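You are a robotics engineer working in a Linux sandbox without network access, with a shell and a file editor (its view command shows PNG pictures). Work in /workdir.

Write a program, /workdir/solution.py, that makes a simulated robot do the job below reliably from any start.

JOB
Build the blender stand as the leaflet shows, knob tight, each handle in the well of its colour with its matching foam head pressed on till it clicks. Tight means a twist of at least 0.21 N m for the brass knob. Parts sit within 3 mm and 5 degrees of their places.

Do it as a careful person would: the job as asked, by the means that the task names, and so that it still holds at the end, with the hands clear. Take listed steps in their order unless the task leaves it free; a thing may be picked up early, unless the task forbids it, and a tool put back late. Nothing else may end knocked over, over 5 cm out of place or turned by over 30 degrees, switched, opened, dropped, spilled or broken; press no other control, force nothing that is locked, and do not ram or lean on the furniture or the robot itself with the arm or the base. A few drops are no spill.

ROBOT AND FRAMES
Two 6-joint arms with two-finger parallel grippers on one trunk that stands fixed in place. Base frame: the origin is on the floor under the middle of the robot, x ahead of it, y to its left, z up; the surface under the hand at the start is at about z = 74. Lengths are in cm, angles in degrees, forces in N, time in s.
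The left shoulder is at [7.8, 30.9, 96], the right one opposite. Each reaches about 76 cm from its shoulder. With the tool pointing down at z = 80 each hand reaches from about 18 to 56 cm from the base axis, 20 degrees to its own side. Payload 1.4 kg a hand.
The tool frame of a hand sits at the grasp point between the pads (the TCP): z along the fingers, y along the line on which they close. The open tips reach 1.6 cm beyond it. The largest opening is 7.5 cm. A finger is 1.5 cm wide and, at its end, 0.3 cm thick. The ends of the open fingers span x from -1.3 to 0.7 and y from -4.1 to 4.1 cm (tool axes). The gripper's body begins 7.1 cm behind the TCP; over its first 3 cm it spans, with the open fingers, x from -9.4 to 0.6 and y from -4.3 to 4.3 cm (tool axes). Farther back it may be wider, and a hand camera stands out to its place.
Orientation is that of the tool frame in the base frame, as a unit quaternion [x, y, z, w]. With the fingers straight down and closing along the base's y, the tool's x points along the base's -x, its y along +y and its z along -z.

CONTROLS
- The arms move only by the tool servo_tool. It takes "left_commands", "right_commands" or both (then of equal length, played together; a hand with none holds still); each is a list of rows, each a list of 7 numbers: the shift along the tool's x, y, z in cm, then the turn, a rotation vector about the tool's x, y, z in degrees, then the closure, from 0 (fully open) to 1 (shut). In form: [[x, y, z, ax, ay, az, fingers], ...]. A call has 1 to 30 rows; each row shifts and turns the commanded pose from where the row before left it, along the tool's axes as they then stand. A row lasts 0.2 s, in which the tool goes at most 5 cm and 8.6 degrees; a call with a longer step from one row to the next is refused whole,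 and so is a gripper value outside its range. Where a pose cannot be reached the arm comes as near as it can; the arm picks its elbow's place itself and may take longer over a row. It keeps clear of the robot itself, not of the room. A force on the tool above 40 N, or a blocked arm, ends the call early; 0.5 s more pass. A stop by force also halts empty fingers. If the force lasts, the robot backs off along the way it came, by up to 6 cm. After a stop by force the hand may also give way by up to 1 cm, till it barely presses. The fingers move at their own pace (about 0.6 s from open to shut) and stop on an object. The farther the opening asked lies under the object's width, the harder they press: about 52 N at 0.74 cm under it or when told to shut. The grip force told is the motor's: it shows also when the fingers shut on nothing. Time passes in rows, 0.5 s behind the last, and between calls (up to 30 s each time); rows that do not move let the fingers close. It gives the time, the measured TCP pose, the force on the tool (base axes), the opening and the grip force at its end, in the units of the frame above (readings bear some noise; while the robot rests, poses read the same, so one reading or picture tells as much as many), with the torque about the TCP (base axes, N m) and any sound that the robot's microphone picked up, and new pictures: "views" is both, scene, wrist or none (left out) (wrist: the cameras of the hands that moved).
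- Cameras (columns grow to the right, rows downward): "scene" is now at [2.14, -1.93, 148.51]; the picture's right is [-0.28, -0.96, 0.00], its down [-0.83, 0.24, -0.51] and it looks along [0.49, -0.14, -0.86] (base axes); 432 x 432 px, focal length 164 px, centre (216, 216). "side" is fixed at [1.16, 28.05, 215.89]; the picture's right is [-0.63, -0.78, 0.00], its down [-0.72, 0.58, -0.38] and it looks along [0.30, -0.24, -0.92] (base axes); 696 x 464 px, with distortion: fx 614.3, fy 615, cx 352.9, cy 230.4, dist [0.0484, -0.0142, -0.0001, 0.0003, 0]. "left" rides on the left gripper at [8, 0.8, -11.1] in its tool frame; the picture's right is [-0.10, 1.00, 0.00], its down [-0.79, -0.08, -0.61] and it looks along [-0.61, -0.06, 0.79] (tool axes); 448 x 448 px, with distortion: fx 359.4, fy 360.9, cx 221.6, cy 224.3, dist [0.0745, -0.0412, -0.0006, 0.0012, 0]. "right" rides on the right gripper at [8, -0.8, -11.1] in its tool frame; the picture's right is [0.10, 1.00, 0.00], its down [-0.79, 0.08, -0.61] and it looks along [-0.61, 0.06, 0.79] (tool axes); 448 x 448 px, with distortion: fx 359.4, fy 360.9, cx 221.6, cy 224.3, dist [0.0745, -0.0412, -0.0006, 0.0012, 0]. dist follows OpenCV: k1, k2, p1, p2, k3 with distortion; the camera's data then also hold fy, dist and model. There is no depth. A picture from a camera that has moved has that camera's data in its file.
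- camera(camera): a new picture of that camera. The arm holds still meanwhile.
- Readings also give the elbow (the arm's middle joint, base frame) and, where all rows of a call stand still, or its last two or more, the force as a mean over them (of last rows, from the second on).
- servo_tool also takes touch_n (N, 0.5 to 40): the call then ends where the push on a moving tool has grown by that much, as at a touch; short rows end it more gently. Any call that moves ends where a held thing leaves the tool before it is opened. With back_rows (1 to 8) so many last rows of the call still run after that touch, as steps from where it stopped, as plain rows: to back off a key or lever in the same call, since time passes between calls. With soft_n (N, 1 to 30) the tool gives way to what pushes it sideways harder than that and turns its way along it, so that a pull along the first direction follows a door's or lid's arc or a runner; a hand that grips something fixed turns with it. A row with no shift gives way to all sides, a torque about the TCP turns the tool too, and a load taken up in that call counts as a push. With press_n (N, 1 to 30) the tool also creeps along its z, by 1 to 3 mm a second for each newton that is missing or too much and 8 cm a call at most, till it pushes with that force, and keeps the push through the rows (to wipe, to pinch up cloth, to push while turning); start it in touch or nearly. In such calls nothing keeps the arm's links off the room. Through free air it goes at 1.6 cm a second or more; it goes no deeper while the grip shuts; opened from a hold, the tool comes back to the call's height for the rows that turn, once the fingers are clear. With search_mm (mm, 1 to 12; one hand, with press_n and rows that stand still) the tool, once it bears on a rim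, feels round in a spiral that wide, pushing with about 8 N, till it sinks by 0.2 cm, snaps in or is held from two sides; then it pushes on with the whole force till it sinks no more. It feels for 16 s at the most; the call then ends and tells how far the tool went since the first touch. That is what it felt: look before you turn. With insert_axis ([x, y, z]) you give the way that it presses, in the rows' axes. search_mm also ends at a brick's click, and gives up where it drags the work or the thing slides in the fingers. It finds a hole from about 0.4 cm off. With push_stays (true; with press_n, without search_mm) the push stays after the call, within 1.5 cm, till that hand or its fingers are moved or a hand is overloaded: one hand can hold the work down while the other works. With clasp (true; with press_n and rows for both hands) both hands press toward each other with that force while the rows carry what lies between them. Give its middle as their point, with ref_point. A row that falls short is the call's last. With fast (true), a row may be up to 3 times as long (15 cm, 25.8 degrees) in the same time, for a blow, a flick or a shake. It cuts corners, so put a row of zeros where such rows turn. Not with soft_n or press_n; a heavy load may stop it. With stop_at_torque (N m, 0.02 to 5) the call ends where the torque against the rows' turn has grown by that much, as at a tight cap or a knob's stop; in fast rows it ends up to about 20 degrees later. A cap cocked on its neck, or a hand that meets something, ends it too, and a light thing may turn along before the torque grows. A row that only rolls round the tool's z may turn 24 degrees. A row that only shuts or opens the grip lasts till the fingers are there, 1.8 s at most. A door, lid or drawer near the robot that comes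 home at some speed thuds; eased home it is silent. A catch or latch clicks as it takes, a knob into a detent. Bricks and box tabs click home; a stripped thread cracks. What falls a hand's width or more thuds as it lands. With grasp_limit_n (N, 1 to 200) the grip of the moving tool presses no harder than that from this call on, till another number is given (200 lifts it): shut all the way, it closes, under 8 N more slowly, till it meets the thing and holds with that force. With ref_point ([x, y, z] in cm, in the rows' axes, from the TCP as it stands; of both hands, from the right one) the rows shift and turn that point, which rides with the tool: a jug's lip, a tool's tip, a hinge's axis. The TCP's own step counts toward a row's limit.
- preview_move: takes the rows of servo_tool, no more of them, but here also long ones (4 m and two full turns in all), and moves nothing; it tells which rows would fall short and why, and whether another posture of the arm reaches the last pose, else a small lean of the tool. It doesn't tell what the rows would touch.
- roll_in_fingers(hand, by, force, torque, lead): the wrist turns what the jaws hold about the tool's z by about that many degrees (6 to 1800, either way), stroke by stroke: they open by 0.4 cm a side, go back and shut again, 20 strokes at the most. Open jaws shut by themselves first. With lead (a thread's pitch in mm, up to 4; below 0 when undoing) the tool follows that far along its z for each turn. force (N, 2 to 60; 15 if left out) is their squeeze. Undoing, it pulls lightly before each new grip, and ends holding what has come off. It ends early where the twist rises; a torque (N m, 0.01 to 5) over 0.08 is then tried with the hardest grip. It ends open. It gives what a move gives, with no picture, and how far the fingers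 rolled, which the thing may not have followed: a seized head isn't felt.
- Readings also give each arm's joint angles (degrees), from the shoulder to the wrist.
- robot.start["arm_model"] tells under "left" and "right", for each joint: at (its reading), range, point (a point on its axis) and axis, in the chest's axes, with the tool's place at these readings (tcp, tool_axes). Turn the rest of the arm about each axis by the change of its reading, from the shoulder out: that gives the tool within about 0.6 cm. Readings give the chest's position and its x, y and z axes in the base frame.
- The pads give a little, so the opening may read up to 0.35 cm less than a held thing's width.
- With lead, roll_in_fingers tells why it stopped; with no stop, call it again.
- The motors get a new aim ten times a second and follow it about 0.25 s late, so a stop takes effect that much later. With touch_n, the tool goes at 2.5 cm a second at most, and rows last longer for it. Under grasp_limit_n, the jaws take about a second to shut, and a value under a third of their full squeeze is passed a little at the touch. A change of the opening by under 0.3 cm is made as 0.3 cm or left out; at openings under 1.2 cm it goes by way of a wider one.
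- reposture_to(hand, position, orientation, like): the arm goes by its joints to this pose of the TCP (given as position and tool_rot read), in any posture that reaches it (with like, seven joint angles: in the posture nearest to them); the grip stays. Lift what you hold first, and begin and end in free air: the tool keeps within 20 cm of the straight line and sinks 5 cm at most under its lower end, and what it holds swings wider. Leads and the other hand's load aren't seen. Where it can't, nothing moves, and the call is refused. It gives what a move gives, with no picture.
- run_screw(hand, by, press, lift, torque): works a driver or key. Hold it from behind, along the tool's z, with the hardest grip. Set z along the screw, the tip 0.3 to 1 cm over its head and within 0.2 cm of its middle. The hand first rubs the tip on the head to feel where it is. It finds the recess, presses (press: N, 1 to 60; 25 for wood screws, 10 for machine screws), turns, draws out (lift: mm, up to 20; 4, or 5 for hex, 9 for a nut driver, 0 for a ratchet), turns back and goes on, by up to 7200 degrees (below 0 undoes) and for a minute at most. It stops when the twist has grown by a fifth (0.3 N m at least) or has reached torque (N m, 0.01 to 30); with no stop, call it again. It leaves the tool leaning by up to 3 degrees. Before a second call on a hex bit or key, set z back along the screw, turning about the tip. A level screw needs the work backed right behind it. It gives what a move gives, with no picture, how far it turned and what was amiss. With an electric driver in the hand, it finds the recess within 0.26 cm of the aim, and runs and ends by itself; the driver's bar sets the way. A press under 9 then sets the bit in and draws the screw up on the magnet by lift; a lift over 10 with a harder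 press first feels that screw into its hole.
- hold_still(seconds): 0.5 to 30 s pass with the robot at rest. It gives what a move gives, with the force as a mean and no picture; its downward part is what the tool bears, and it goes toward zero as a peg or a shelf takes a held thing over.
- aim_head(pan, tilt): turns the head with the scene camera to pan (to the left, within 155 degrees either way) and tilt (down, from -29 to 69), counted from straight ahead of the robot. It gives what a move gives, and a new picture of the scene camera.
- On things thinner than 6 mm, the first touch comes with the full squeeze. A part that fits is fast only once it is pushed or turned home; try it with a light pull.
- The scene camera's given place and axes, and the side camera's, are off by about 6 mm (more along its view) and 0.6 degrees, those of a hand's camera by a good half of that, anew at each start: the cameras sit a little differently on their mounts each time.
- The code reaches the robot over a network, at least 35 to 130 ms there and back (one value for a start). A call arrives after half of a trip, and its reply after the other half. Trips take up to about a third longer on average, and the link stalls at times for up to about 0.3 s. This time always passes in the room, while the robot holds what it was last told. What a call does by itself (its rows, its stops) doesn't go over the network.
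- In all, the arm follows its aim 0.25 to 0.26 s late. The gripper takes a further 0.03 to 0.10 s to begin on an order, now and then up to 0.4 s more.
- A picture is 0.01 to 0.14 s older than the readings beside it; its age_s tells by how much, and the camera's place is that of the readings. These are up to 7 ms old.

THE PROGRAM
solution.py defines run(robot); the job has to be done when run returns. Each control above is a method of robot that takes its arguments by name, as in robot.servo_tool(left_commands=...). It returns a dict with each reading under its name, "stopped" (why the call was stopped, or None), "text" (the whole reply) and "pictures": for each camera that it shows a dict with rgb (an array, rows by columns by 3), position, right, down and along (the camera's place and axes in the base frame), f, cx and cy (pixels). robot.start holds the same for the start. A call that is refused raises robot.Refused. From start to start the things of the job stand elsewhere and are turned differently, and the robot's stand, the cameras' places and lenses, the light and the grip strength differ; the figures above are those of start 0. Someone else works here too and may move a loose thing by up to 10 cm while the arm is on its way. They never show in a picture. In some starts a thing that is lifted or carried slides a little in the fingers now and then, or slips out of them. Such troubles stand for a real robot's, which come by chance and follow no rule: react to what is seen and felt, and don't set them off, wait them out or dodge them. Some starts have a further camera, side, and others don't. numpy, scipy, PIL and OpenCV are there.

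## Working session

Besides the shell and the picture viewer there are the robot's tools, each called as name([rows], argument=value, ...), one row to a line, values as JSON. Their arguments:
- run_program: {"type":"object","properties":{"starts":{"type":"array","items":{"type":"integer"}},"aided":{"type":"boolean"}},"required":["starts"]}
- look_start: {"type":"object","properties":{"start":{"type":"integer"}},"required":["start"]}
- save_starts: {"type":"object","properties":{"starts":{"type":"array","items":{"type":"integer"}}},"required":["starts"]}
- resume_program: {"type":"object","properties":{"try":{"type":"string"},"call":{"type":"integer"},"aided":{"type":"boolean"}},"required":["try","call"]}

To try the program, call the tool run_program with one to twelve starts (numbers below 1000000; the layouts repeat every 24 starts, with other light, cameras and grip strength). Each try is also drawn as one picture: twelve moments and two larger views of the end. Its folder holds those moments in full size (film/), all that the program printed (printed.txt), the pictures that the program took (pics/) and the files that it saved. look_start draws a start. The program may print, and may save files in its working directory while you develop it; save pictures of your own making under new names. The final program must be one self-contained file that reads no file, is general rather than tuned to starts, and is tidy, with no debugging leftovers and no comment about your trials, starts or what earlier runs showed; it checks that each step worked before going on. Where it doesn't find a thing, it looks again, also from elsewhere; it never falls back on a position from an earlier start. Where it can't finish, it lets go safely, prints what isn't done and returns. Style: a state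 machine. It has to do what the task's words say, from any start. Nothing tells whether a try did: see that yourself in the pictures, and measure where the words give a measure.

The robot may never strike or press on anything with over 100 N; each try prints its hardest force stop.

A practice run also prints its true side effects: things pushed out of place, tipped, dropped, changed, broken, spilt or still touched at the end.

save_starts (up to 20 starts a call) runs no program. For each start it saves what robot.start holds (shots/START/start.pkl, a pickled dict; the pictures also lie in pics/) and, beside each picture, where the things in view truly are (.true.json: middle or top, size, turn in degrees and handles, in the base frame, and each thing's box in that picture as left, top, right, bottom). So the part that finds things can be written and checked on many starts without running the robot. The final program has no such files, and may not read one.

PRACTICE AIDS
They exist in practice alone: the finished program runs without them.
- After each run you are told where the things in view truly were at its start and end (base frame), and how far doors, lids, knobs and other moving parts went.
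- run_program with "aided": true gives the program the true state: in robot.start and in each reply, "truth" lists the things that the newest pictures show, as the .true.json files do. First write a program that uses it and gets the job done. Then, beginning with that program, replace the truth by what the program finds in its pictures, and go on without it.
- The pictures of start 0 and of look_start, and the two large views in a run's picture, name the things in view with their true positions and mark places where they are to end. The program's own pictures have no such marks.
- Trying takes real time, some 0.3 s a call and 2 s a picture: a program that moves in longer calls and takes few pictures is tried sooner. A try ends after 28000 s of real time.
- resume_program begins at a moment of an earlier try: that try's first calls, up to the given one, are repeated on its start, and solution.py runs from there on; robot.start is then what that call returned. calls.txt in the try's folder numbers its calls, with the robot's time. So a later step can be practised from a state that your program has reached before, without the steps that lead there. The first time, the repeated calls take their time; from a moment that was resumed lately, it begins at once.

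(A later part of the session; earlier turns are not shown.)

```bash
cd /workdir; cat src/c_fit.py src/d_hand.py src/e_parts.py
```

```text
# ---------------------------------------------------------------------------------------------- shapes and fitting

Curve = namedtuple("Curve", "points outward facing kind contrast")
Fit = namedtuple("Fit", "pose share count spread")


class Piece:
    """A convex solid of one material."""

    def __init__(self, corners, kind=None):
        self.corners, self.kind = np.asarray(corners, float), kind
        self.planes = np.unique(ConvexHull(self.corners).equations.round(4), axis=0)
        self.middle = self.corners.mean(0)
        self.radius = np.linalg.norm(self.corners - self.middle, axis=1).max()

    def distance(self, points):
        """About how far points lie outside it; never more than they do."""
        return (points @ self.planes[:, :3].T + self.planes[:, 3]).max(-1)

    def crossed(self, eye, points, grow=0.0):
        """Whether the lines from the eye to the points pass through it."""
        out = np.zeros(len(points), bool)
        near = np.linalg.norm(np.cross(unit(points - eye), self.middle - eye), axis=1) < self.radius + 2 * abs(grow)
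        if near.any():
            start = self.planes[:, :3] @ eye + self.planes[:, 3] - grow
            slope = (points[near] - eye) @ self.planes[:, :3].T
            share = -start / np.where(abs(slope) < 1e-9, 1e-9, slope)
            out[near] = np.where(slope < 0, share, 0).max(1) < np.minimum(np.where(slope >= 0, share, 1).min(1), 1)
        return out


def ring(radius, height, count=32, centre=(0, 0)):
    angles = np.arange(count) * 2 * np.pi / count
    return np.c_[centre[0] + radius * np.cos(angles), centre[1] + radius * np.sin(angles), np.full(count, height)]


def lathed(profile, kind=None, count=32):
    return Piece(np.vstack([ring(radius, height, count) for radius, height in profile]), kind)


def block(low, high, kind=None):
    return Piece([[x, y, z] for x in (low[0], high[0]) for y in (low[1], high[1]) for z in (low[2], high[2])], kind)


def circle(radius, height, kind, count, centre=(0, 0), hole=False, contrast=0.9, facing=1):
    outward = ring(-1.0 if hole else 1.0, 0.0, count)
    return Curve(ring(radius, height, count, centre), outward, facing * Z, kind, contrast)


class Shape:
    """A thing in its own frame, z up from its foot: convex pieces, and edges that lie on its flat faces."""

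    def __init__(self, pieces=(), curves=()):
        self.pieces, self.curves = list(pieces), list(curves)

    def __add__(self, other):
        return Shape(self.pieces + other.pieces, self.curves + other.curves)

    def placed(self, place):
        rotation = place[:3, :3]
        return Shape([Piece(apply(place, piece.corners), piece.kind) for piece in self.pieces],
                     [curve._replace(points=apply(place, curve.points), outward=curve.outward @ rotation.T,
                                     facing=rotation @ curve.facing) for curve in self.curves])

    def hides(self, place, eye, points, grow):
        back = inverse(place)
        eye, points = apply(back, eye), apply(back, points)
        return np.any([piece.crossed(eye, points, grow) for piece in self.pieces] + [np.zeros(len(points), bool)], 0)

    def outlines(self, view, place):
        """For each piece its outline in a picture: the corners on it and their pixels."""
        for piece in self.pieces:
            pixels = view.project(apply(place, piece.corners))
            order = cv2.convexHull(pixels.astype(np.float32), returnPoints=False)[:, 0]
            yield piece, piece.corners[order], pixels[order]

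    def marks(self, view, place, hiders=(), gap=4.0):
        """Points on the edges that a picture should show: place, outward direction, material and contrast."""
        eye = apply(inverse(place), view.eye)
        groups = []
        for piece, corners, pixels in self.outlines(view, place):
            sides = np.roll(pixels, -1, 0) - pixels
            ends = np.cumsum(np.linalg.norm(sides, axis=1))
            if piece.kind is None or ends[-1] < 4 * gap:
                continue
            spots = np.linspace(0, ends[-1], min(int(ends[-1] / gap), 120), endpoint=False) + 0.01
            i = np.searchsorted(ends, spots)
            share = 1 - (ends[i] - spots) / np.linalg.norm(sides[i], axis=1)
            along = (np.roll(corners, -1, 0) - corners)[i]
            points = corners[i] + along * share[:, None]
            outward = unit(np.cross(along, points - eye))
            outward *= np.sign(((points - piece.middle) * outward).sum(1))[:, None]
            beyond = eye + (points + 0.06 * outward - eye) * 2
            keep = np.ones(len(points), bool)
            for other in self.pieces:
                if other is not piece:
                    keep &= ~other.crossed(eye, beyond if other.kind == piece.kind else points, -0.01)
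            groups.append((points[keep], outward[keep], piece.kind, 0.0 if piece.kind == "white" else 0.9))
        for curve in self.curves:
            sight = unit(eye - curve.points)
            keep = (sight @ curve.facing > 0.15) & ~self.hides(pose(), eye, curve.points + 0.03 * curve.facing, 0)
            outward = unit(np.cross(np.cross(curve.facing, curve.outward), sight))
            outward *= np.sign((outward * curve.outward).sum(1))[:, None]
            groups.append((curve.points[keep], outward[keep], curve.kind, curve.contrast))
        for points, outward, kind, contrast in groups:
            world = apply(place, points)
            keep = view.shows(view.project(world))
            for shape, where in hiders:
                keep[keep] = ~shape.hides(where, view.eye, world[keep], 0.12)
            if keep.any():
                yield points[keep], outward[keep], kind, contrast


def find_edges(view, pixels, normals, kind, contrast, span):
    """Along each normal, the offset of the likeliest edge of a material, and whether there is one."""
    steps = np.arange(-span - 2.5, span + 2.6, 0.5)
    line = pixels[:, None] + normals[:, None] * steps[:, None]
    colour = sample(view.rgb, line, cv2.INTER_CUBIC)
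    likeness = sample(view.mask(kind), line)
    change = np.linalg.norm(colour[:, 4:] + colour[:, 3:-1] - colour[:, 1:-3] - colour[:, :-4], axis=2) / 2
    before, strength, after = change[:, 1:-3], change[:, 2:-2], change[:, 3:-1]
    inside, outside, offsets = likeness[:, :-8], likeness[:, 8:], steps[4:-4]
    match = ramp(inside - outside, 0, 0.1) if kind == "bright" else inside * (1 - contrast * outside)
    score = (np.sqrt(np.minimum(strength, 60)) * match * (strength >= before) * (strength >= after)
             * np.exp(-0.5 * (offsets / span) ** 2))
    at = np.arange(len(pixels)), score.argmax(1)
    bend = np.minimum(before[at] - 2 * strength[at] + after[at], -1e-6)
    offset = offsets[at[1]] + np.clip(0.25 * (before[at] - after[at]) / bend, -0.3, 0.3)
    return offset, (score[at] > 0) & (match[at] > 0.25) & (strength[at] > 7)


def fit(sights, shape, start, pivot, sigma, spans=(7, 4, 2.5, 2), slack=0.05):
    """Moves a shape from its start pose till its edges lie on those in the pictures.

    Each sight is a view with the things that may hide the shape in it; each picture may be off by slack pixels.
    The shape shifts and turns along the pivot's axes, and sigma says how far it is expected to. The result tells
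    what share of its edges was found, and the covariance of the step.
    """
    sigma, local = np.r_[sigma, np.repeat(np.ones(len(sights)) * slack, 2)], inverse(pivot) @ start
    x = np.zeros(len(sigma))
    for span in spans:
        place, found, expected = nudged(pivot, x) @ local, [], 0
        for k, (view, hiders) in enumerate(sights):
            groups = [(np.zeros((0, 3)), np.zeros((0, 2)), np.zeros((0, 2)))]
            for points, outward, kind, contrast in shape.marks(view, place, hiders):
                pixels = view.project(apply(place, points))
                normals = unit(view.project(apply(place, points + 0.01 * outward)) - pixels)
                pixels = pixels + x[6 + 2 * k:8 + 2 * k]
                offset, ok = find_edges(view, pixels, normals, kind, contrast, span)
                expected += len(points)
                groups.append((points[ok], normals[ok], (pixels + normals * offset[:, None])[ok]))
            found.append((view, *map(np.vstack, zip(*groups))))
        if sum(len(points) for _, points, _, _ in found) < 6:
            return Fit(start, 0.0, 0, np.diag(sigma[:6] ** 2))

        def misses(x):
            moved = nudged(pivot, x) @ local
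            return np.concatenate([((view.project(apply(moved, points)) + shift - edges) * normals).sum(1)
                                   for (view, points, normals, edges), shift in zip(found, x[6:].reshape(-1, 2))])

        for scale in (0.6, 0.4, 0.25, 0.2):
            error = misses(x)
            slope = np.array([(misses(x + 1e-3 * e) - error) / 1e-3 for e in np.eye(len(x))]).T
            weight = 1.5 / (1 + (error / (scale * span + 0.1)) ** 2)
            info = slope.T @ (slope * weight[:, None]) + np.diag(sigma ** -2)
            x = x - np.linalg.solve(info, slope.T @ (weight * error) + x / sigma ** 2)
        error = misses(x)
    count = int((abs(error) < 1.1).sum())
    return Fit(nudged(pivot, x) @ local, count / expected, count, np.linalg.inv(info)[:6, :6])


# ---------------------------------------------------------------------------------------------- the hand

OPEN = 7.5
PAD = 1.1 * Z  # the point between the pads by which parts are held
PAD_TO_RAIL = 6.7
FINGER_SECTIONS = ((1.6, -0.55, 0.3), (-1.05, -2.9, 1.0), (-3.2, -4.9, 1.9), (-4.7, -9.8, 3.0), (-6.0, -9.8, 3.0))
FINGERS = {side: Shape([Piece([(x, side * y, z) for z, heel, thick in sections for x in (heel, 0.65) for y in (0, thick)])
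                        for sections in (FINGER_SECTIONS[:3], FINGER_SECTIONS[2:])]) for side in (1, -1)}
RAIL = Shape([block((-9.4, -4.5, -8.0), (0.65, 4.5, -5.6))])
BACK_OF_HAND = Shape([block((-7.4, -3, -20), (-1.4, 3, -8)), block((-1.4, -1, -11.6), (7, 1, -10.6)),
                      block((6.4, -2, -12.7), (9.6, 2, -9.5))])
FINGER_BALLS = np.array([(x, y, z, r) for z, y, r, xs in (
    (1.4, 0.2, 0.25, (-0.4, 0.45)), (0.3, 0.35, 0.38, (-1.4, -0.5, 0.3)), (-1.0, 0.55, 0.55, (-2.4, -1.2, 0.1)),
    (-2.6, 0.95, 0.9, (-3.7, -2.0, -0.3)), (-4.8, 1.5, 1.35, (-8.6, -6.6, -4.6, -2.6, -0.6))) for x in xs])
HAND_BALLS = np.array([(x, y, -7.0, 1.3) for x in (-8.4, -5.8, -3.2, -0.6) for y in (-3.3, -1.1, 1.1, 3.3)]
                      + [(-4.4, 0, z, 3.1) for z in (-11, -14.5, -18)] + [(x, 0, -11.1, 0.8) for x in (0.5, 2.5, 4.5)]
                      + [(8, y, -11.1, 1.7) for y in (-0.8, 0.8)])


def hand_shapes(tool, gap, whole=True):
    """The shapes of a hand with their poses; its own camera sees only the front part."""
    fingers = [(shape, tool @ pose(side * gap / 2 * Y)) for side, shape in FINGERS.items()]
    return fingers + [(RAIL, tool)] + [(BACK_OF_HAND, tool)] * whole


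def hand_balls(gap):
    """Balls (x, y, z, radius) that fill the hand, in its tool frame."""
    finger = FINGER_BALLS + [0, gap / 2, 0, 0]
    return np.vstack([finger, finger * [1, -1, 1, 1], HAND_BALLS])


# ---------------------------------------------------------------------------------------------- the parts

WELL_RING, WELL_DEPTH, POST_TOP, STUD_TOP, COLLAR_TOP = 6.2, 1.2, 9.85, 10.95, 7.7


def well(colour):
    return about(Z, 45 * COLOURS.index(colour)) @ X * WELL_RING


def petal(colour):
    """The edge of a well's coloured field, where it is clear of the plate's rim."""
    edge = math.degrees(math.asin(0.3 / 1.74))
    inner, outer = np.linspace(90 + edge, 270 - edge, 8), np.array([-90 - edge, -78, -56, 56, 78, 90 + edge])
    outward = about(Z, np.r_[inner, outer, 90 + edge, -90 - edge]) @ X
    points = (np.r_[[WELL_RING] * 8, [7.94] * 6, 7.07, 7.07][:, None] * X
              + np.r_[[1.2] * 8, [1.5] * 6, 1.35, 1.35][:, None] * outward)
    spin = about(Z, heading(well(colour)))
    return Curve(points @ spin.T, outward @ spin.T, Z, colour, 0.9)


def bore(height, facing):
    """The mouth of a square bore."""
    outward = np.repeat(ring(-1.0, 0.0, 4), 6, 0)
    along = np.tile(np.linspace(-0.38, 0.38, 6), 4)[:, None] * np.cross(Z, outward)
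    return Curve(height * Z - 0.52 * outward + along, outward, facing * Z, "bright", 0.9)


def handle_shape(colour):
    return Shape([lathed([(0.55, 0), (0.65, 0.15), (0.65, 5.5)], colour),
                  lathed([(0.65, 5.5), (1.25, 6.3), (1.25, 7.7)], colour),
                  lathed([(0.38, 7.7), (0.38, 8.5)], None, 12)])


def head_shape(colour):
    dome = [(1.4, 0.5), (1.4, 0.95), (1.31, 1.35), (1.1, 1.73), (0.78, 2.04), (0.38, 2.24), (0.01, 2.3)]
    return Shape([lathed(dome, colour, 24), lathed([(1.44, 0), (1.44, 0.5)])])


PLATE = Shape([lathed([(9.5, -1.8), (9.5, 0)])],
              [petal(c) for c in COLOURS] + [circle(0.75, 0, c, 10, well(c), hole=True) for c in COLOURS]
              + [circle(9.5, 0, "bright", 80)])
POST = Shape([Piece([(x * half, y * half, z) for half, z in ((0.5, 0), (0.5, POST_TOP - 0.35), (0.35, POST_TOP))
                     for x in (-1, 1) for y in (-1, 1)], "white"),
              lathed([(0.25, POST_TOP), (0.25, STUD_TOP)], "white", 12)])
SPACER = Shape([lathed([(1.4, 0), (1.4, 3.4)], "wood")], [bore(3.4, 1), bore(0, -1)])
SLEEVE = Shape([lathed([(1.1, 0), (1.1, 4.0)], "white")], [bore(4.0, 1), bore(0, -1)])
KNOB = Shape([lathed([(1.48, 0.4), (1.48, 1.55), (1.2, 2.0)], "brass"), lathed([(1.0, 0), (1.0, 0.4)])],
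             [circle(1.2, 2.0, "brass", 48, contrast=0)])
DISC = Shape([lathed([(7.5, 0), (7.5, 0.6)], "wood", 72), lathed([(1.6, 0.6), (1.6, 2.4)], "wood")],
             [bore(2.4, 1)] + [circle(0.75, 0.6, "bright", 14, well(c), hole=True) for c in COLOURS])


def petals_seen(view, plate):
    """The camera's pose mended so that the coloured fields near the plate's rough pose fall on the plate."""
    spots, pixels = [], []
    for colour in COLOURS:
        spot = apply(plate, unit(well(colour)) * 7.65)
        guess = view.project(spot)
        size = np.linalg.norm(view.project(spot + view.pose[:3, 0]) - guess)
        _, _, stats, middles = cv2.connectedComponentsWithStats((view.mask(colour) > 0.5).astype(np.uint8))
        misses = np.linalg.norm(middles[1:] - guess, axis=1) + 1e3 * (stats[1:, 4] < size ** 2)
        if len(misses) and misses.min() < 2 * size:
            spots.append(unit(well(colour)) * 7.65)
            pixels.append(middles[1 + misses.argmin()])
    if len(spots) < 4:
        return plate

    def misses(step):
        return np.r_[(view.project(apply(nudged(plate, step), spots)) - pixels).ravel() / 2, step / [2, 2, 2, 4, 4, 6]]

    return nudged(plate, least_squares(misses, np.zeros(6), loss="cauchy").x)


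class Part:
    """A loose part, round about its z axis.

    Its profile runs from the middle of its foot to that of its top: radius, height, and whether the stretch up to
    there is of its material. It is taken at the height grip, and may be set down by lean from upright. Its seat is
    given in the plate's frame; from entry above that it may touch its mates, the things it goes onto.
    """

    def __init__(self, name, material, shape, profile, grip, lean, seat, entry, mates, square=False):
        self.name, self.material, self.shape, self.profile = name, material, shape, np.array(profile, float)
        self.grip, self.lean, self.seat, self.entry, self.mates, self.square = grip, lean, seat, entry, mates, square
        self.kind = name.split()[-1]
        self.radius, self.height = self.profile[:, :2].max(0)
        self.width = 2 * self.radius_at(grip)
        self.pose, self.last_seen, self.seated, self.keyed = None, None, False, not square
        stations = []
        for low, high in zip(self.profile, self.profile[1:]):
            side = (high - low)[:2]
            count = math.ceil(np.linalg.norm(side) / max(1.3, self.radius / 2))
            for share in (np.arange(count) + 0.5) / count:
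                r, z = low[:2] + side * share
                stations.append((r, z, *unit([side[1], -side[0]]), r * np.linalg.norm(side) / count, high[2]))
        self.stations = np.array(stations)

    @property
    def middle(self):
        return apply(self.pose, self.height / 2 * Z)

    @property
    def outline(self):
        """Its shape without what depends on its spin."""
        return Shape(self.shape.pieces) if self.square else self.shape

    @property
    def known_shape(self):
        return self.shape if self.keyed else self.outline

    @property
    def reversible(self):
        return self.name in ("spacer", "sleeve")

    def lose(self):
        """It is no longer where it was."""
        if self.pose is not None:
            self.pose, self.last_seen = None, self.middle

    def fills(self, gap):
        """Whether fingers that are shut to a gap may be holding it."""
        return self.width - (1.5 if self.kind == "head" else 0.8) < gap < self.width + 0.4

    def radius_at(self, height):
        return np.interp(height, self.profile[1:-1, 1], self.profile[1:-1, 0])

    def depth(self, axes):
        """How far its lowest point lies under the middle of its foot when its axis points that way."""
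        rise = np.asarray(axes)[..., 2:]
        return (self.profile[:, 0] * np.sqrt(np.maximum(1 - rise ** 2, 0)) - self.profile[:, 1] * rise).max(-1)

    def stances(self):
        """Its pose, and the same end for end if that makes no odds."""
        return [self.pose] + [self.pose @ pose(self.height * Z, about(X, 180))] * self.reversible

    def drop(self, dip):
        """How far above its seat the post's tip stops a hand whose fingers dip so much (their z in the base frame)."""
        above = STUD_TOP + 0.5 - self.seat[2] - self.grip - (PAD_TO_RAIL / np.maximum(-dip, 0.1))
        return np.maximum(above, 0) * self.square

    def balls(self, place):
        """Balls (x, y, z, radius) that cover it."""
        if self.name == "disc":
            balls = np.insert(np.vstack([ring(6.5, 0.3, 24), ring(4, 0.3, 12), [[0, 0, 1]]]), 3, 1.2, axis=1)
        else:
            heights = np.linspace(0.7, self.height - 0.7, math.ceil(self.height))
            balls = np.c_[heights[:, None] * Z, self.radius_at(heights)]
        return np.c_[apply(place, balls[:, :3]), balls[:, 3]]


def tube(radius, height):
    return [(0, 0, 1), (radius, 0, 1), (radius, height, 1), (0, height, 1)]


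def all_parts():
    """The loose parts, in the leaflet's order."""
    disc = [(0, 0, 1), (7.5, 0, 1), (7.5, 0.6, 1), (1.6, 0.601, 1), (1.6, 2.4, 1), (0, 2.4, 1)]
    handle = [(0, 0, 1), (0.65, 0, 1), (0.65, 5.5, 1), (1.25, 6.3, 1), (1.25, 7.7, 1), (0.4, 7.7, 1), (0, 8.5, 0)]
    head = [(0, 0, 0), (1.44, 0, 0), (1.42, 0.5, 0), (1.38, 1.1, 1), (1.1, 1.73, 1), (0.55, 2.18, 1), (0, 2.3, 1)]
    parts = [Part("spacer", "wood", SPACER, tube(1.4, 3.4), 2.3, 15, 0 * Z, STUD_TOP, ("post",), True),
             Part("disc", "wood", DISC, disc, 1.85, 0, 3.4 * Z, STUD_TOP - 3.4, ("post",), True),
             Part("sleeve", "white", SLEEVE, tube(1.1, 4.0), 2.6, 10, 5.8 * Z, STUD_TOP - 5.8, ("post",), True),
             Part("knob", "brass", KNOB, tube(1.48, 1.95), 1.1, 25, 9.8 * Z, STUD_TOP - 9.8, ("post", "sleeve"))]
    parts += [Part(f"{c} handle", c, handle_shape(c), handle, 6.9, 0, well(c) - WELL_DEPTH * Z, 4 + WELL_DEPTH, ())
              for c in COLOURS]
    parts += [Part(f"{c} head", c, head_shape(c), head, 1.0, 25, well(c) + (COLLAR_TOP - WELL_DEPTH) * Z, 0.8, (f"{c} handle",))
              for c in COLOURS]
    return {part.name: part for part in parts}
```

```bash
cd /workdir; cat src/f_bench.py src/g_find.py src/g_measure.py
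```

```text
# ---------------------------------------------------------------------------------------------- the bench

MAP_LOW, MAP_HIGH, MAP_STEP = np.array([-30.0, -56.0]), np.array([30.0, 56.0]), 0.4
RACK_TOP, CLOTH_TOP, UNKNOWN_TOP = 77.0, 79.0, 86.0


def layers(views, points, kind):
    """A mask at some points as each picture has it, and whether that picture shows them."""
    pixels = [view.project(points) for view in views]
    return (np.array([sample(view.mask(kind), p) for view, p in zip(views, pixels)]),
            np.array([sample(view.free, p) > 0.99 for view, p in zip(views, pixels)]))


def agreed(views, points, kind):
    values, shown = layers(views, points, kind)
    return (values * shown).sum(0) / (shown.sum(0) + 0.2)


class Bench:
    """What stands on the table. Its maps lie in the plate's frame."""

    def __init__(self, plate):
        self.plate, self.parts = plate, all_parts()
        self.mat = np.array([[-22.0, -34.0], [12.0, 34.0]])
        self.leaflet = plate @ pose([13, 0, TABLE_TOP - PLATE_TOP], about(Y, 28))
        self.clutter = [(UNKNOWN_TOP, np.zeros(self.level(0).shape[:2]))]

    def seat(self, part):
        return self.plate @ pose(part.seat)

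    def level(self, height):
        return apply(self.plate, level_grid(MAP_LOW, MAP_HIGH, height - self.plate[2, 3], MAP_STEP))

    def local(self, points):
        return apply(inverse(self.plate), points)

    def within_mat(self, points):
        """How far inside the mat's edge points lie."""
        p = self.local(points)[..., :2]
        return np.minimum(p - self.mat[0], self.mat[1] - p).min(-1)

    def floor(self, points, reach=0.0):
        return np.where(self.within_mat(points) > -reach, MAT_TOP, TABLE_TOP)

    def find_mat(self, views):
        light = ramp(agreed(views, self.level(MAT_TOP), "bright"), 0.3, 0.55)
        middle = np.rint(-MAP_LOW / MAP_STEP).astype(int)
        self.mat = np.zeros((2, 2))
        for axis, band in enumerate((light[:, middle[1] - 65:middle[1] + 65].T, light[middle[0] - 40:middle[0] + 25])):
            rise = np.convolve(np.median(band, 0), [1, 1, 0, -1, -1], "same")[3:-3]
            places = MAP_LOW[axis] + MAP_STEP * (np.arange(len(rise)) + 3)
            self.mat[:, axis] = places[(rise * (places < -10.5)).argmin()], places[(rise * (places > 10.5)).argmax()]

    def find_leaflet(self, views):
        """The leaning sheet behind the mat is the plane on which the pictures agree about its drawings."""
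        across, up = np.meshgrid(np.arange(-36, 36, 0.4), np.arange(1, 17, 0.4))
        sheet = np.stack([0 * up, across, up], -1)

        def place(x):
            return self.plate @ pose([x[0], 0, TABLE_TOP - self.plate[2, 3]], about(Z, x[2]) @ about(Y, x[1]))

        def discord(x):
            values, shown = layers(views, apply(place(x), sheet[:, 50:-50]), "drawing")
            mean = (values * shown).sum(0) / np.maximum(shown.sum(0), 1)
            return ((values - mean) ** 2 * shown).sum() / max((values ** 2 * shown).sum(), 1e-6)

        x = min(([self.mat[1, 0] + gap, 28, yaw] for gap in range(1, 12) for yaw in (-8, 0, 8)), key=discord)
        x = minimize(discord, x, method="Nelder-Mead",
                     options={"initial_simplex": x + np.r_[np.zeros((1, 3)), np.diag([0.6, 3, 3])], "xatol": 0.1}).x
        drawn = (agreed(views, apply(place(x), sheet), "drawing") > 0.4).sum(0)
        spread = np.cumsum(drawn) / max(drawn.sum(), 1)
        ends = across[0, np.searchsorted(spread, [0.03, 0.97]).clip(0, len(spread) - 1)]
        self.leaflet = place(x) @ pose(ends.mean() * Y)

    def find_clutter(self, views):
        """The racks and the cloth: wide patches of wood or colour that belong to no part."""
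        self.clutter = []
        for top, level, kind, gaps, size in ((RACK_TOP, RACK_TOP - 0.3, "wood", 7, (3, 21)),
                                             (CLOTH_TOP, 76.5, "drawing", 3, (13, 13))):
            points = self.level(level)
            taken = (agreed(views, points, kind) > 0.6) & (np.linalg.norm(self.local(points)[..., :2], axis=-1) > 10.5)
            taken &= (self.within_mat(points) > 0) == (kind == "wood")
            taken &= (self.local(points)[..., 0] > self.mat[0, 0]) & (self.to_leaflet(points) > 1)
            for x, y, radius, _ in self.columns():
                taken &= np.hypot(points[..., 0] - x, points[..., 1] - y) > radius + 0.8
            taken = cv2.morphologyEx(taken.astype(np.uint8), cv2.MORPH_CLOSE, np.ones((gaps, gaps), np.uint8))
            taken = cv2.morphologyEx(taken, cv2.MORPH_OPEN, np.ones(size, np.uint8))
            self.clutter.append((top, cv2.distanceTransform(1 - taken, cv2.DIST_L2, 5) * MAP_STEP - 0.4))

    def to_leaflet(self, points):
        p = apply(inverse(self.leaflet), points)
        outside = np.stack([-p[..., 0], abs(p[..., 1]) - 22, p[..., 2] - 31], -1)
        return np.linalg.norm(np.maximum(outside, 0), axis=-1) + np.minimum(outside.max(-1), 0)

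    def columns(self, skip=()):
        """Upright columns (x, y, radius, top) that cover the stand and the parts."""
        x, y, z = self.plate[:3, 3]
        out = [(x, y, 9.5, z)] + [(x, y, 0.7, z + 9.9), (x, y, 0.3, z + 11)] * ("post" not in skip)
        for part in self.parts.values():
            if part.pose is None or part.name in skip:
                continue
            slope = math.sqrt(max(1 - part.pose[2, 2] ** 2, 0))
            if part.name == "disc":
                rings = [(7.5, 0.6), (1.6, 2.4)]
            elif slope * part.height < 0.7:
                rings = [(part.radius, part.height if part.pose[2, 2] > 0 else 0)]
            else:
                rings = [(part.radius_at(h), h) for h in np.linspace(0.4, part.height - 0.6, math.ceil(part.height))]
            for radius, height in rings:
                x, y, z = apply(part.pose, height * Z)
                out.append((x, y, radius, z + radius * slope))
        return np.array(out)

    def clearance(self, centres, radii, skip=(), floor=True):
        """For each set of balls the least room they have from everything on the table, seen from above."""
        room = self.to_leaflet(centres)
        if floor:
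            room = np.minimum(room, centres[..., 2] - self.floor(centres, 0.5) + 0.5)
        cells = np.clip((self.local(centres)[..., :2] - MAP_LOW) / MAP_STEP + 0.5, 0, (MAP_HIGH - MAP_LOW) / MAP_STEP - 1)
        things = [(field[cells[..., 0].astype(int), cells[..., 1].astype(int)], top) for top, field in self.clutter]
        low, high = centres.reshape(-1, 3).min(0) - 7, centres.reshape(-1, 3).max(0) + 7
        things += [(np.hypot(centres[..., 0] - x, centres[..., 1] - y) - radius, top)
                   for x, y, radius, top in self.columns(skip)
                   if top > low[2] and low[0] - radius < x < high[0] + radius and low[1] - radius < y < high[1] + radius]
        for aside, top in things:
            room = np.minimum(room, from_edge(aside, centres[..., 2] - top))
        return (room - radii).min(-1)

    def hiders(self, skip=()):
        return [(POST, self.plate), (PLATE, self.plate)] + [
            (part.shape, part.pose) for part in self.parts.values() if part.pose is not None and part.name not in skip]


# ---------------------------------------------------------------------------------------------- finding the parts

SURE = 0.72  # a likeness that leaves no doubt


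def dot(a, b):
    return (a * b).sum(-1, keepdims=True)


def likeness_in(view, part, feet, axes):
    """How well a picture shows a part at each of many poses, and how much of it is in view there."""
    feet, axes = feet[:, None], axes[:, None]
    sight = unit(feet + axes * part.height / 2 - view.eye)
    side = unit(np.cross(axes, sight) + 1e-6)
    front, up = np.cross(axes, side), np.cross(sight, side)
    angles = np.radians(np.arange(15, 360, 30))[:, None]
    outward = np.cos(angles) * side + np.sin(angles) * up
    radial = unit(outward - dot(outward, axes) * axes)
    corner = (dot(outward, axes) * part.profile[:, 1] + dot(outward, radial) * part.profile[:, 0]).argmax(-1)
    rim = feet + axes * part.profile[corner, 1:2] + radial * part.profile[corner, :1]
    walls = part.stations[(part.stations[:, 2] > 0.9) & (part.stations[:, 0] > part.radius / 3)]
    for sign in (1, -1):
        rim = np.concatenate([rim, feet + axes * walls[:, 1:2] + sign * side * walls[:, :1]], 1)
        outward = np.concatenate([outward, sign * side + 0 * walls[:, :1]], 1)
    gap = 0.15 if part.material == "white" else 0.25 + part.radius / 30
    outside = view.project(rim + gap * outward)
    shown = sample(view.free, outside)
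    if part.material == "white":
        inside = view.project(rim - gap * outward)
        light = sample(view.value, inside)
        step = np.log((light + 10) / (sample(view.value, outside) + 10))
        deeper = view.project(rim - 0.6 * outward)
        edge = np.tanh(np.maximum(step, -step * ramp(light, 60, 85)) / 0.15) * sample(view.mask("white"), inside)
        edge *= sample(view.mask("white"), deeper)
        lit = ramp(np.sort(np.c_[light, sample(view.value, deeper)], 1)[:, -3], 80, 120)
        return lit * (edge * shown).sum(1) / (shown.sum(1) + 1), shown.mean(1)
    r, z, across, along, area, coloured = np.repeat(part.stations, 6, 0).T[..., None]
    angles = np.tile(angles[::2] + np.radians(15), (len(part.stations), 1))
    radial = np.cos(angles) * side + np.sin(angles) * front
    pixels = view.project(feet + axes * z + radial * r * 0.85)
    weight = (np.maximum(-dot(radial * across + axes * along, sight), 0) * area)[..., 0] * sample(view.free, pixels)
    mask = view.mask(part.material)
    body = (weight * (1 - abs(sample(mask, pixels) - coloured[:, 0]))).sum(1) / (weight.sum(1) + 1e-6)
    some = (weight * sample(mask, pixels)).sum(1) / (weight.sum(1) + 1e-6)
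    spill = (sample(mask, outside) * shown).sum(1) / (shown.sum(1) + 1e-6)
    return body * ramp(some, 0, 0.15) * (1 - spill), shown.mean(1)


def likeness(views, part, feet, axes):
    """The same over several pictures; a near one counts more."""
    total, weights = 0, 1e-3
    for view in views:
        score, shown = likeness_in(view, part, feet, axes)
        weight = ramp(shown, 0.4, 1) * 30 / np.linalg.norm(feet - view.eye, axis=1)
        total, weights = total + score * weight, weights + weight
    return total / (weights + 0.05)


def best_views(views, point, count):
    """The nearest pictures that show a point."""
    showing = [view for view in views if sample(view.free, view.project(point[None])) > 0.99]
    return sorted(showing, key=lambda view: np.linalg.norm(view.eye - point))[:count]


def seeds(bench, views, part, near=None):
    """Spots just above the table where the pictures agree on a part's material, the likeliest first."""
    points = bench.level(75.7)
    allowed = (bench.local(points)[..., 0] > bench.mat[0, 0] - 5) & (bench.to_leaflet(points) > -0.5)
    if near is not None:
        allowed &= np.linalg.norm(points[..., :2] - near[:2], axis=-1) < 14
    field = agreed(views, points, "odd white" if part.material == "white" else part.material)
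    size = max(0.5, part.radius / 2) / MAP_STEP
    field = (cv2.GaussianBlur(field, (0, 0), size) - 0.8 * cv2.GaussianBlur(field, (0, 0), 3.5 * size)) * allowed
    field *= np.where(np.linalg.norm(bench.local(points)[..., :2], axis=-1) < 10, 0.3, 1)
    peaks = (field >= cv2.dilate(field, np.ones((7, 7)))) & (field > 0.04)
    return points[peaks][np.argsort(-field[peaks])[:14 if part.material in ("white", "wood") else 7]]


def rest(bench, part, middles, axes, lift=0.0):
    """The feet of a part that rests on the mat or the table under given middles."""
    feet = middles - axes * part.height / 2
    feet[:, 2] = bench.floor(middles) + part.depth(axes) + lift
    return feet


def polish(bench, views, part, foot, axis, spread):
    """A random search near a pose: spread gives its steps along the table, upward, and of the axis."""
    rng = np.random.default_rng(0)
    middle = foot + axis * part.height / 2
    for scale in (1, 0.7, 0.45, 0.3):
        noise = rng.normal(size=(120, 6)) * np.array(spread)[[0, 0, 1, 2, 2, 2]] * scale
        noise[0] = 0
        middles, axes = middle + noise[:, :3], unit(axis + noise[:, 3:])
        feet = middles - axes * part.height / 2
        feet[:, 2] = np.maximum(feet[:, 2], bench.floor(middles, -1.5) + part.depth(axes) - 0.15)
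        feet[:, 2] = np.minimum(feet[:, 2], bench.floor(middles, 1.5) + part.depth(axes) + 0.15)
        scores = likeness(views, part, feet, axes)
        best = scores.argmax()
        middle, axis = feet[best] + axes[best] * part.height / 2, axes[best]
    return scores[best], feet[best], axis


def search_at(bench, views, part, seed, slopes):
    """The likeliest pose of a part through a spot, with its axis at one of some slopes from upright."""
    views = best_views(views, seed, 5)
    axes = np.vstack([about(Z, np.arange(0, 360, 20 if 0 < slope < 180 else 360)) @ about(Y, slope) @ Z
                      for slope in slopes])
    offsets = level_grid((-0.8, -0.8), (0.9, 0.9), 0, 0.4 if len(axes) < 5 else 0.8).reshape(-1, 3)
    slides = np.arange(-3, 3.1, 1.5) if part.height > 6 and len(axes) > 5 else np.zeros(1)
    a, o, s = np.indices((len(axes), len(offsets), len(slides))).reshape(3, -1)
    feet = rest(bench, part, seed + offsets[o] + axes[a] * slides[s, None], axes[a])
    scores = likeness(views, part, feet, axes[a]) + np.zeros(len(a))
    best = scores.argmax()
    if scores[best] < 0.25:
        return scores[best], feet[best], axes[a[best]]
    return polish(bench, views, part, feet[best], axes[a[best]], (0.3, 0.25, 0.15 * (len(axes) > 1)))


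def slopes_of(part):
    """The slopes from upright at which a part may come to rest."""
    return [] if part.name == "disc" else [45, 90] if part.reversible or part.height > 6 else [45, 90, 135, 180]


def search(bench, views, part, near=None):
    """The likeliest poses of a part in some pictures, as (score, pose), the best first."""
    def weighed(found, doubt):
        score, foot, axis = found
        room = bench.clearance((foot + axis * part.height / 2)[None, None], min(part.radius, 0.6), (part.name,), False)
        return score - doubt - 0.3 * (room[0] < -0.3), pose(foot, swing(Z, axis))

    spots = seeds(bench, views, part, near)
    found = [weighed(search_at(bench, views, part, seed, [0]), 0) for seed in spots]
    if slopes_of(part) and max([score for score, _ in found] + [0]) < SURE:
        found += [weighed(search_at(bench, views, part, seed, slopes_of(part)), 0.04) for seed in spots]
    return sorted(found, key=lambda option: -option[0])


def unexplained(bench, views, part):
    """The pictures without the other things that might pass for a part."""
    others = [(other.shape, other.pose) for other in bench.parts.values()
              if other is not part and other.pose is not None and part.material in (other.material, "white")]
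    if part.material == "white":
        others += [(PLATE, bench.plate), (POST, bench.plate)]
    return [view.without(others) for view in views]


def take_stock(bench, views):
    """Maps the table and finds all parts on it: the tall ones first, as they may hide others."""
    bench.find_mat(views)
    bench.find_leaflet(views)
    bench.clutter = []
    for part in sorted(bench.parts.values(), key=lambda part: (part.name == "sleeve", -max(part.height, 2 * part.radius))):
        if part.name == "spacer":
            bench.find_clutter(views)
        found = search(bench, unexplained(bench, views, part), part)
        if found:
            part.pose = found[0][1]
            log("found", part.name, found[0][0], part.middle, slope_of(part.pose))  # dev


# ---------------------------------------------------------------------------------------------- measuring

def sights_of(bench, views, part):
    return [(view, view.hands + bench.hiders((part.name,))) for view in views]


def slope_of(place):
    return angle_between(place[:3, 2], Z)


def darkness(view, place, radii, height, order):
    """The pattern of dark spots that repeats so often round an axis: its phase is order times their angle."""
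    points = np.array([ring(radius, height, 96) for radius in radii])
    pixels = view.project(apply(place, points))
    shown = sample(view.free, pixels) > 0.99
    values = sample(view.mask("bright"), pixels)
    values = (values[shown].mean() - values) * shown if shown.any() else 0 * values
    return (values * np.exp(1j * order * np.arctan2(points[..., 1], points[..., 0]))).mean()


def keyed(part, place, views):
    """An upright part's pose spun so that its x axis is square to its bore."""
    def pattern(radii, height, order):
        return sum(darkness(view, place, radii, height, order) * view.pose[2, 2] ** 4 for view in views)

    spin = math.degrees(np.angle(-pattern((0.56, 0.6, 0.64), part.height, 4))) / 4
    if part.name == "disc":
        spin += wrap(math.degrees(np.angle(pattern((6.0, 6.2, 6.4), 0.6, 8))) / 8 - spin, 45)
    return place @ pose(rotation=about(Z, spin))


def measure(bench, views, part, rough):
    """Fits a loose part to close pictures from its rough pose."""
    sights, shape, place = sights_of(bench, views, part), part.outline, rough
    for spans in ((8, 5, 3), (3, 2)):
        pivot = nudged(place, np.r_[part.height / 2 * Z, 0, 0, 0])
        place = (found := fit(sights, shape, place, pivot, [0.4, 0.4, 0.4, 12, 12, 0.01], spans, 1.0)).pose
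    if part.reversible and place[2, 2] < 0:
        place = place @ pose(part.height * Z, about(X, 180))
    floor = bench.floor(place[:3, 3])
    if slope_of(place) < (2 if part.name == "disc" else 9) and abs(place[2, 3] - floor) < 0.35:
        upright = pose(np.r_[apply(place, part.height / 2 * Z)[:2], floor])
        standing = fit(sights, shape, upright, upright, [0.3, 0.3, 0.03, 0.05, 0.05, 0.01], (3, 2), 1.0)
        if standing.count > 0.9 * found.count:
            place, found = standing.pose, standing
    if part.square and slope_of(place) < 25:
        place = keyed(part, place, views)
        place = fit(sights, part.shape, place, place, [0.05, 0.05, 0.03, 0.1, 0.1, 4], (2.5, 2), 1.0).pose
    return found._replace(pose=place)


def anchor(bench, view, target, extra=()):
    """Mends a camera's pose so that the stand is seen where it is; tells whether enough of it shows for that."""
    stand = PLATE + POST
    for part in bench.parts.values():
        if part.seated and part.square:
            stand += part.shape.placed(inverse(bench.plate) @ part.pose)
    others = [(part.shape, part.pose) for part in bench.parts.values()
              if part.pose is not None and not (part.seated and part.square)]
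    found = fit([(view, view.hands + others + list(extra))], stand, bench.plate, pose(target),
                [0.12, 0.12, 0.12, 0.3, 0.3, 0.3], (5, 3, 2))
    if found.share < 0.3 or found.count < 15:
        return False
    view.pose = bench.plate @ inverse(found.pose) @ view.pose
    return True


def measure_held(bench, arm, views, sigma, slack=0.05):
    """Notes how a part lies in a hand; sigma is along the tool's axes, at the pads."""
    part, held = arm.load
    sights, pads = sights_of(bench, views, part), arm.tool @ pose(PAD)
    found = fit(sights, part.known_shape, arm.tool @ held, pads, sigma, (10, 6, 3, 2), slack)
    if found.share < 0.7:
        x, z, tilt = (a.ravel() for a in np.meshgrid(np.arange(-1.6, 1.7, 0.4), np.arange(-1.6, 1.7, 0.4), np.arange(-40, 41, 8)))
        slid = pads @ pose(np.c_[x, 0 * x, z], about(Y, tilt)) @ pose(-PAD) @ held
        scores = likeness(views, part, slid[:, :3, 3], slid[:, :3, 2]) - 0.03 * np.hypot(np.hypot(x, z), tilt / 20)
        for start in slid[np.argsort(-scores)[:2]]:
            other = fit(sights, part.known_shape, start, pads, [0.3, 0.15, 0.3, 2, 8, 2], (10, 6, 3, 2), slack)
            log("  slid?", step_to(arm.tool @ held, other.pose), other.share, other.count, "was", found.share, found.count)  # dev
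            if other.count > 1.15 * found.count:
                found = other
    if found.share < 0.4:
        show("held", views, part.shape, found.pose)  # dev
        raise Trouble(f"the {part.name} isn't in the hand as it should be")
    arm.load = Load(part, inverse(arm.tool) @ found.pose)
    return found


def confirm(bench, views, part, slack):
    """Whether pictures show a part in its seat."""
    loose = 0.03 if part.square or part.kind == "knob" else 0.15
    found = fit(sights_of(bench, views, part), part.shape, part.pose, pose(apply(part.pose, part.grip * Z)),
                [loose, loose, 0.3, 10 * loose, 10 * loose, 2], (8, 5, 3, 2), slack)
    miss = apply(found.pose, part.height / 2 * Z) - apply(bench.seat(part), part.height / 2 * Z)
    log("check", part.name, miss, "slope", slope_of(found.pose), "yaw", wrap(heading(found.pose[:3, 0]) - heading(bench.plate[:3, 0]), 90), "share", found.share, found.count, slack)  # dev
    show("check", views, part.shape, found.pose)  # dev
    if found.share < 0.45:
        return False
    part.pose = found.pose if part.kind in ("disc", "handle", "head") else part.pose
    if LAX: return True  # dev
    return abs(miss[2]) < 0.2 and np.linalg.norm(miss) < 0.35 and slope_of(found.pose) < 5
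```

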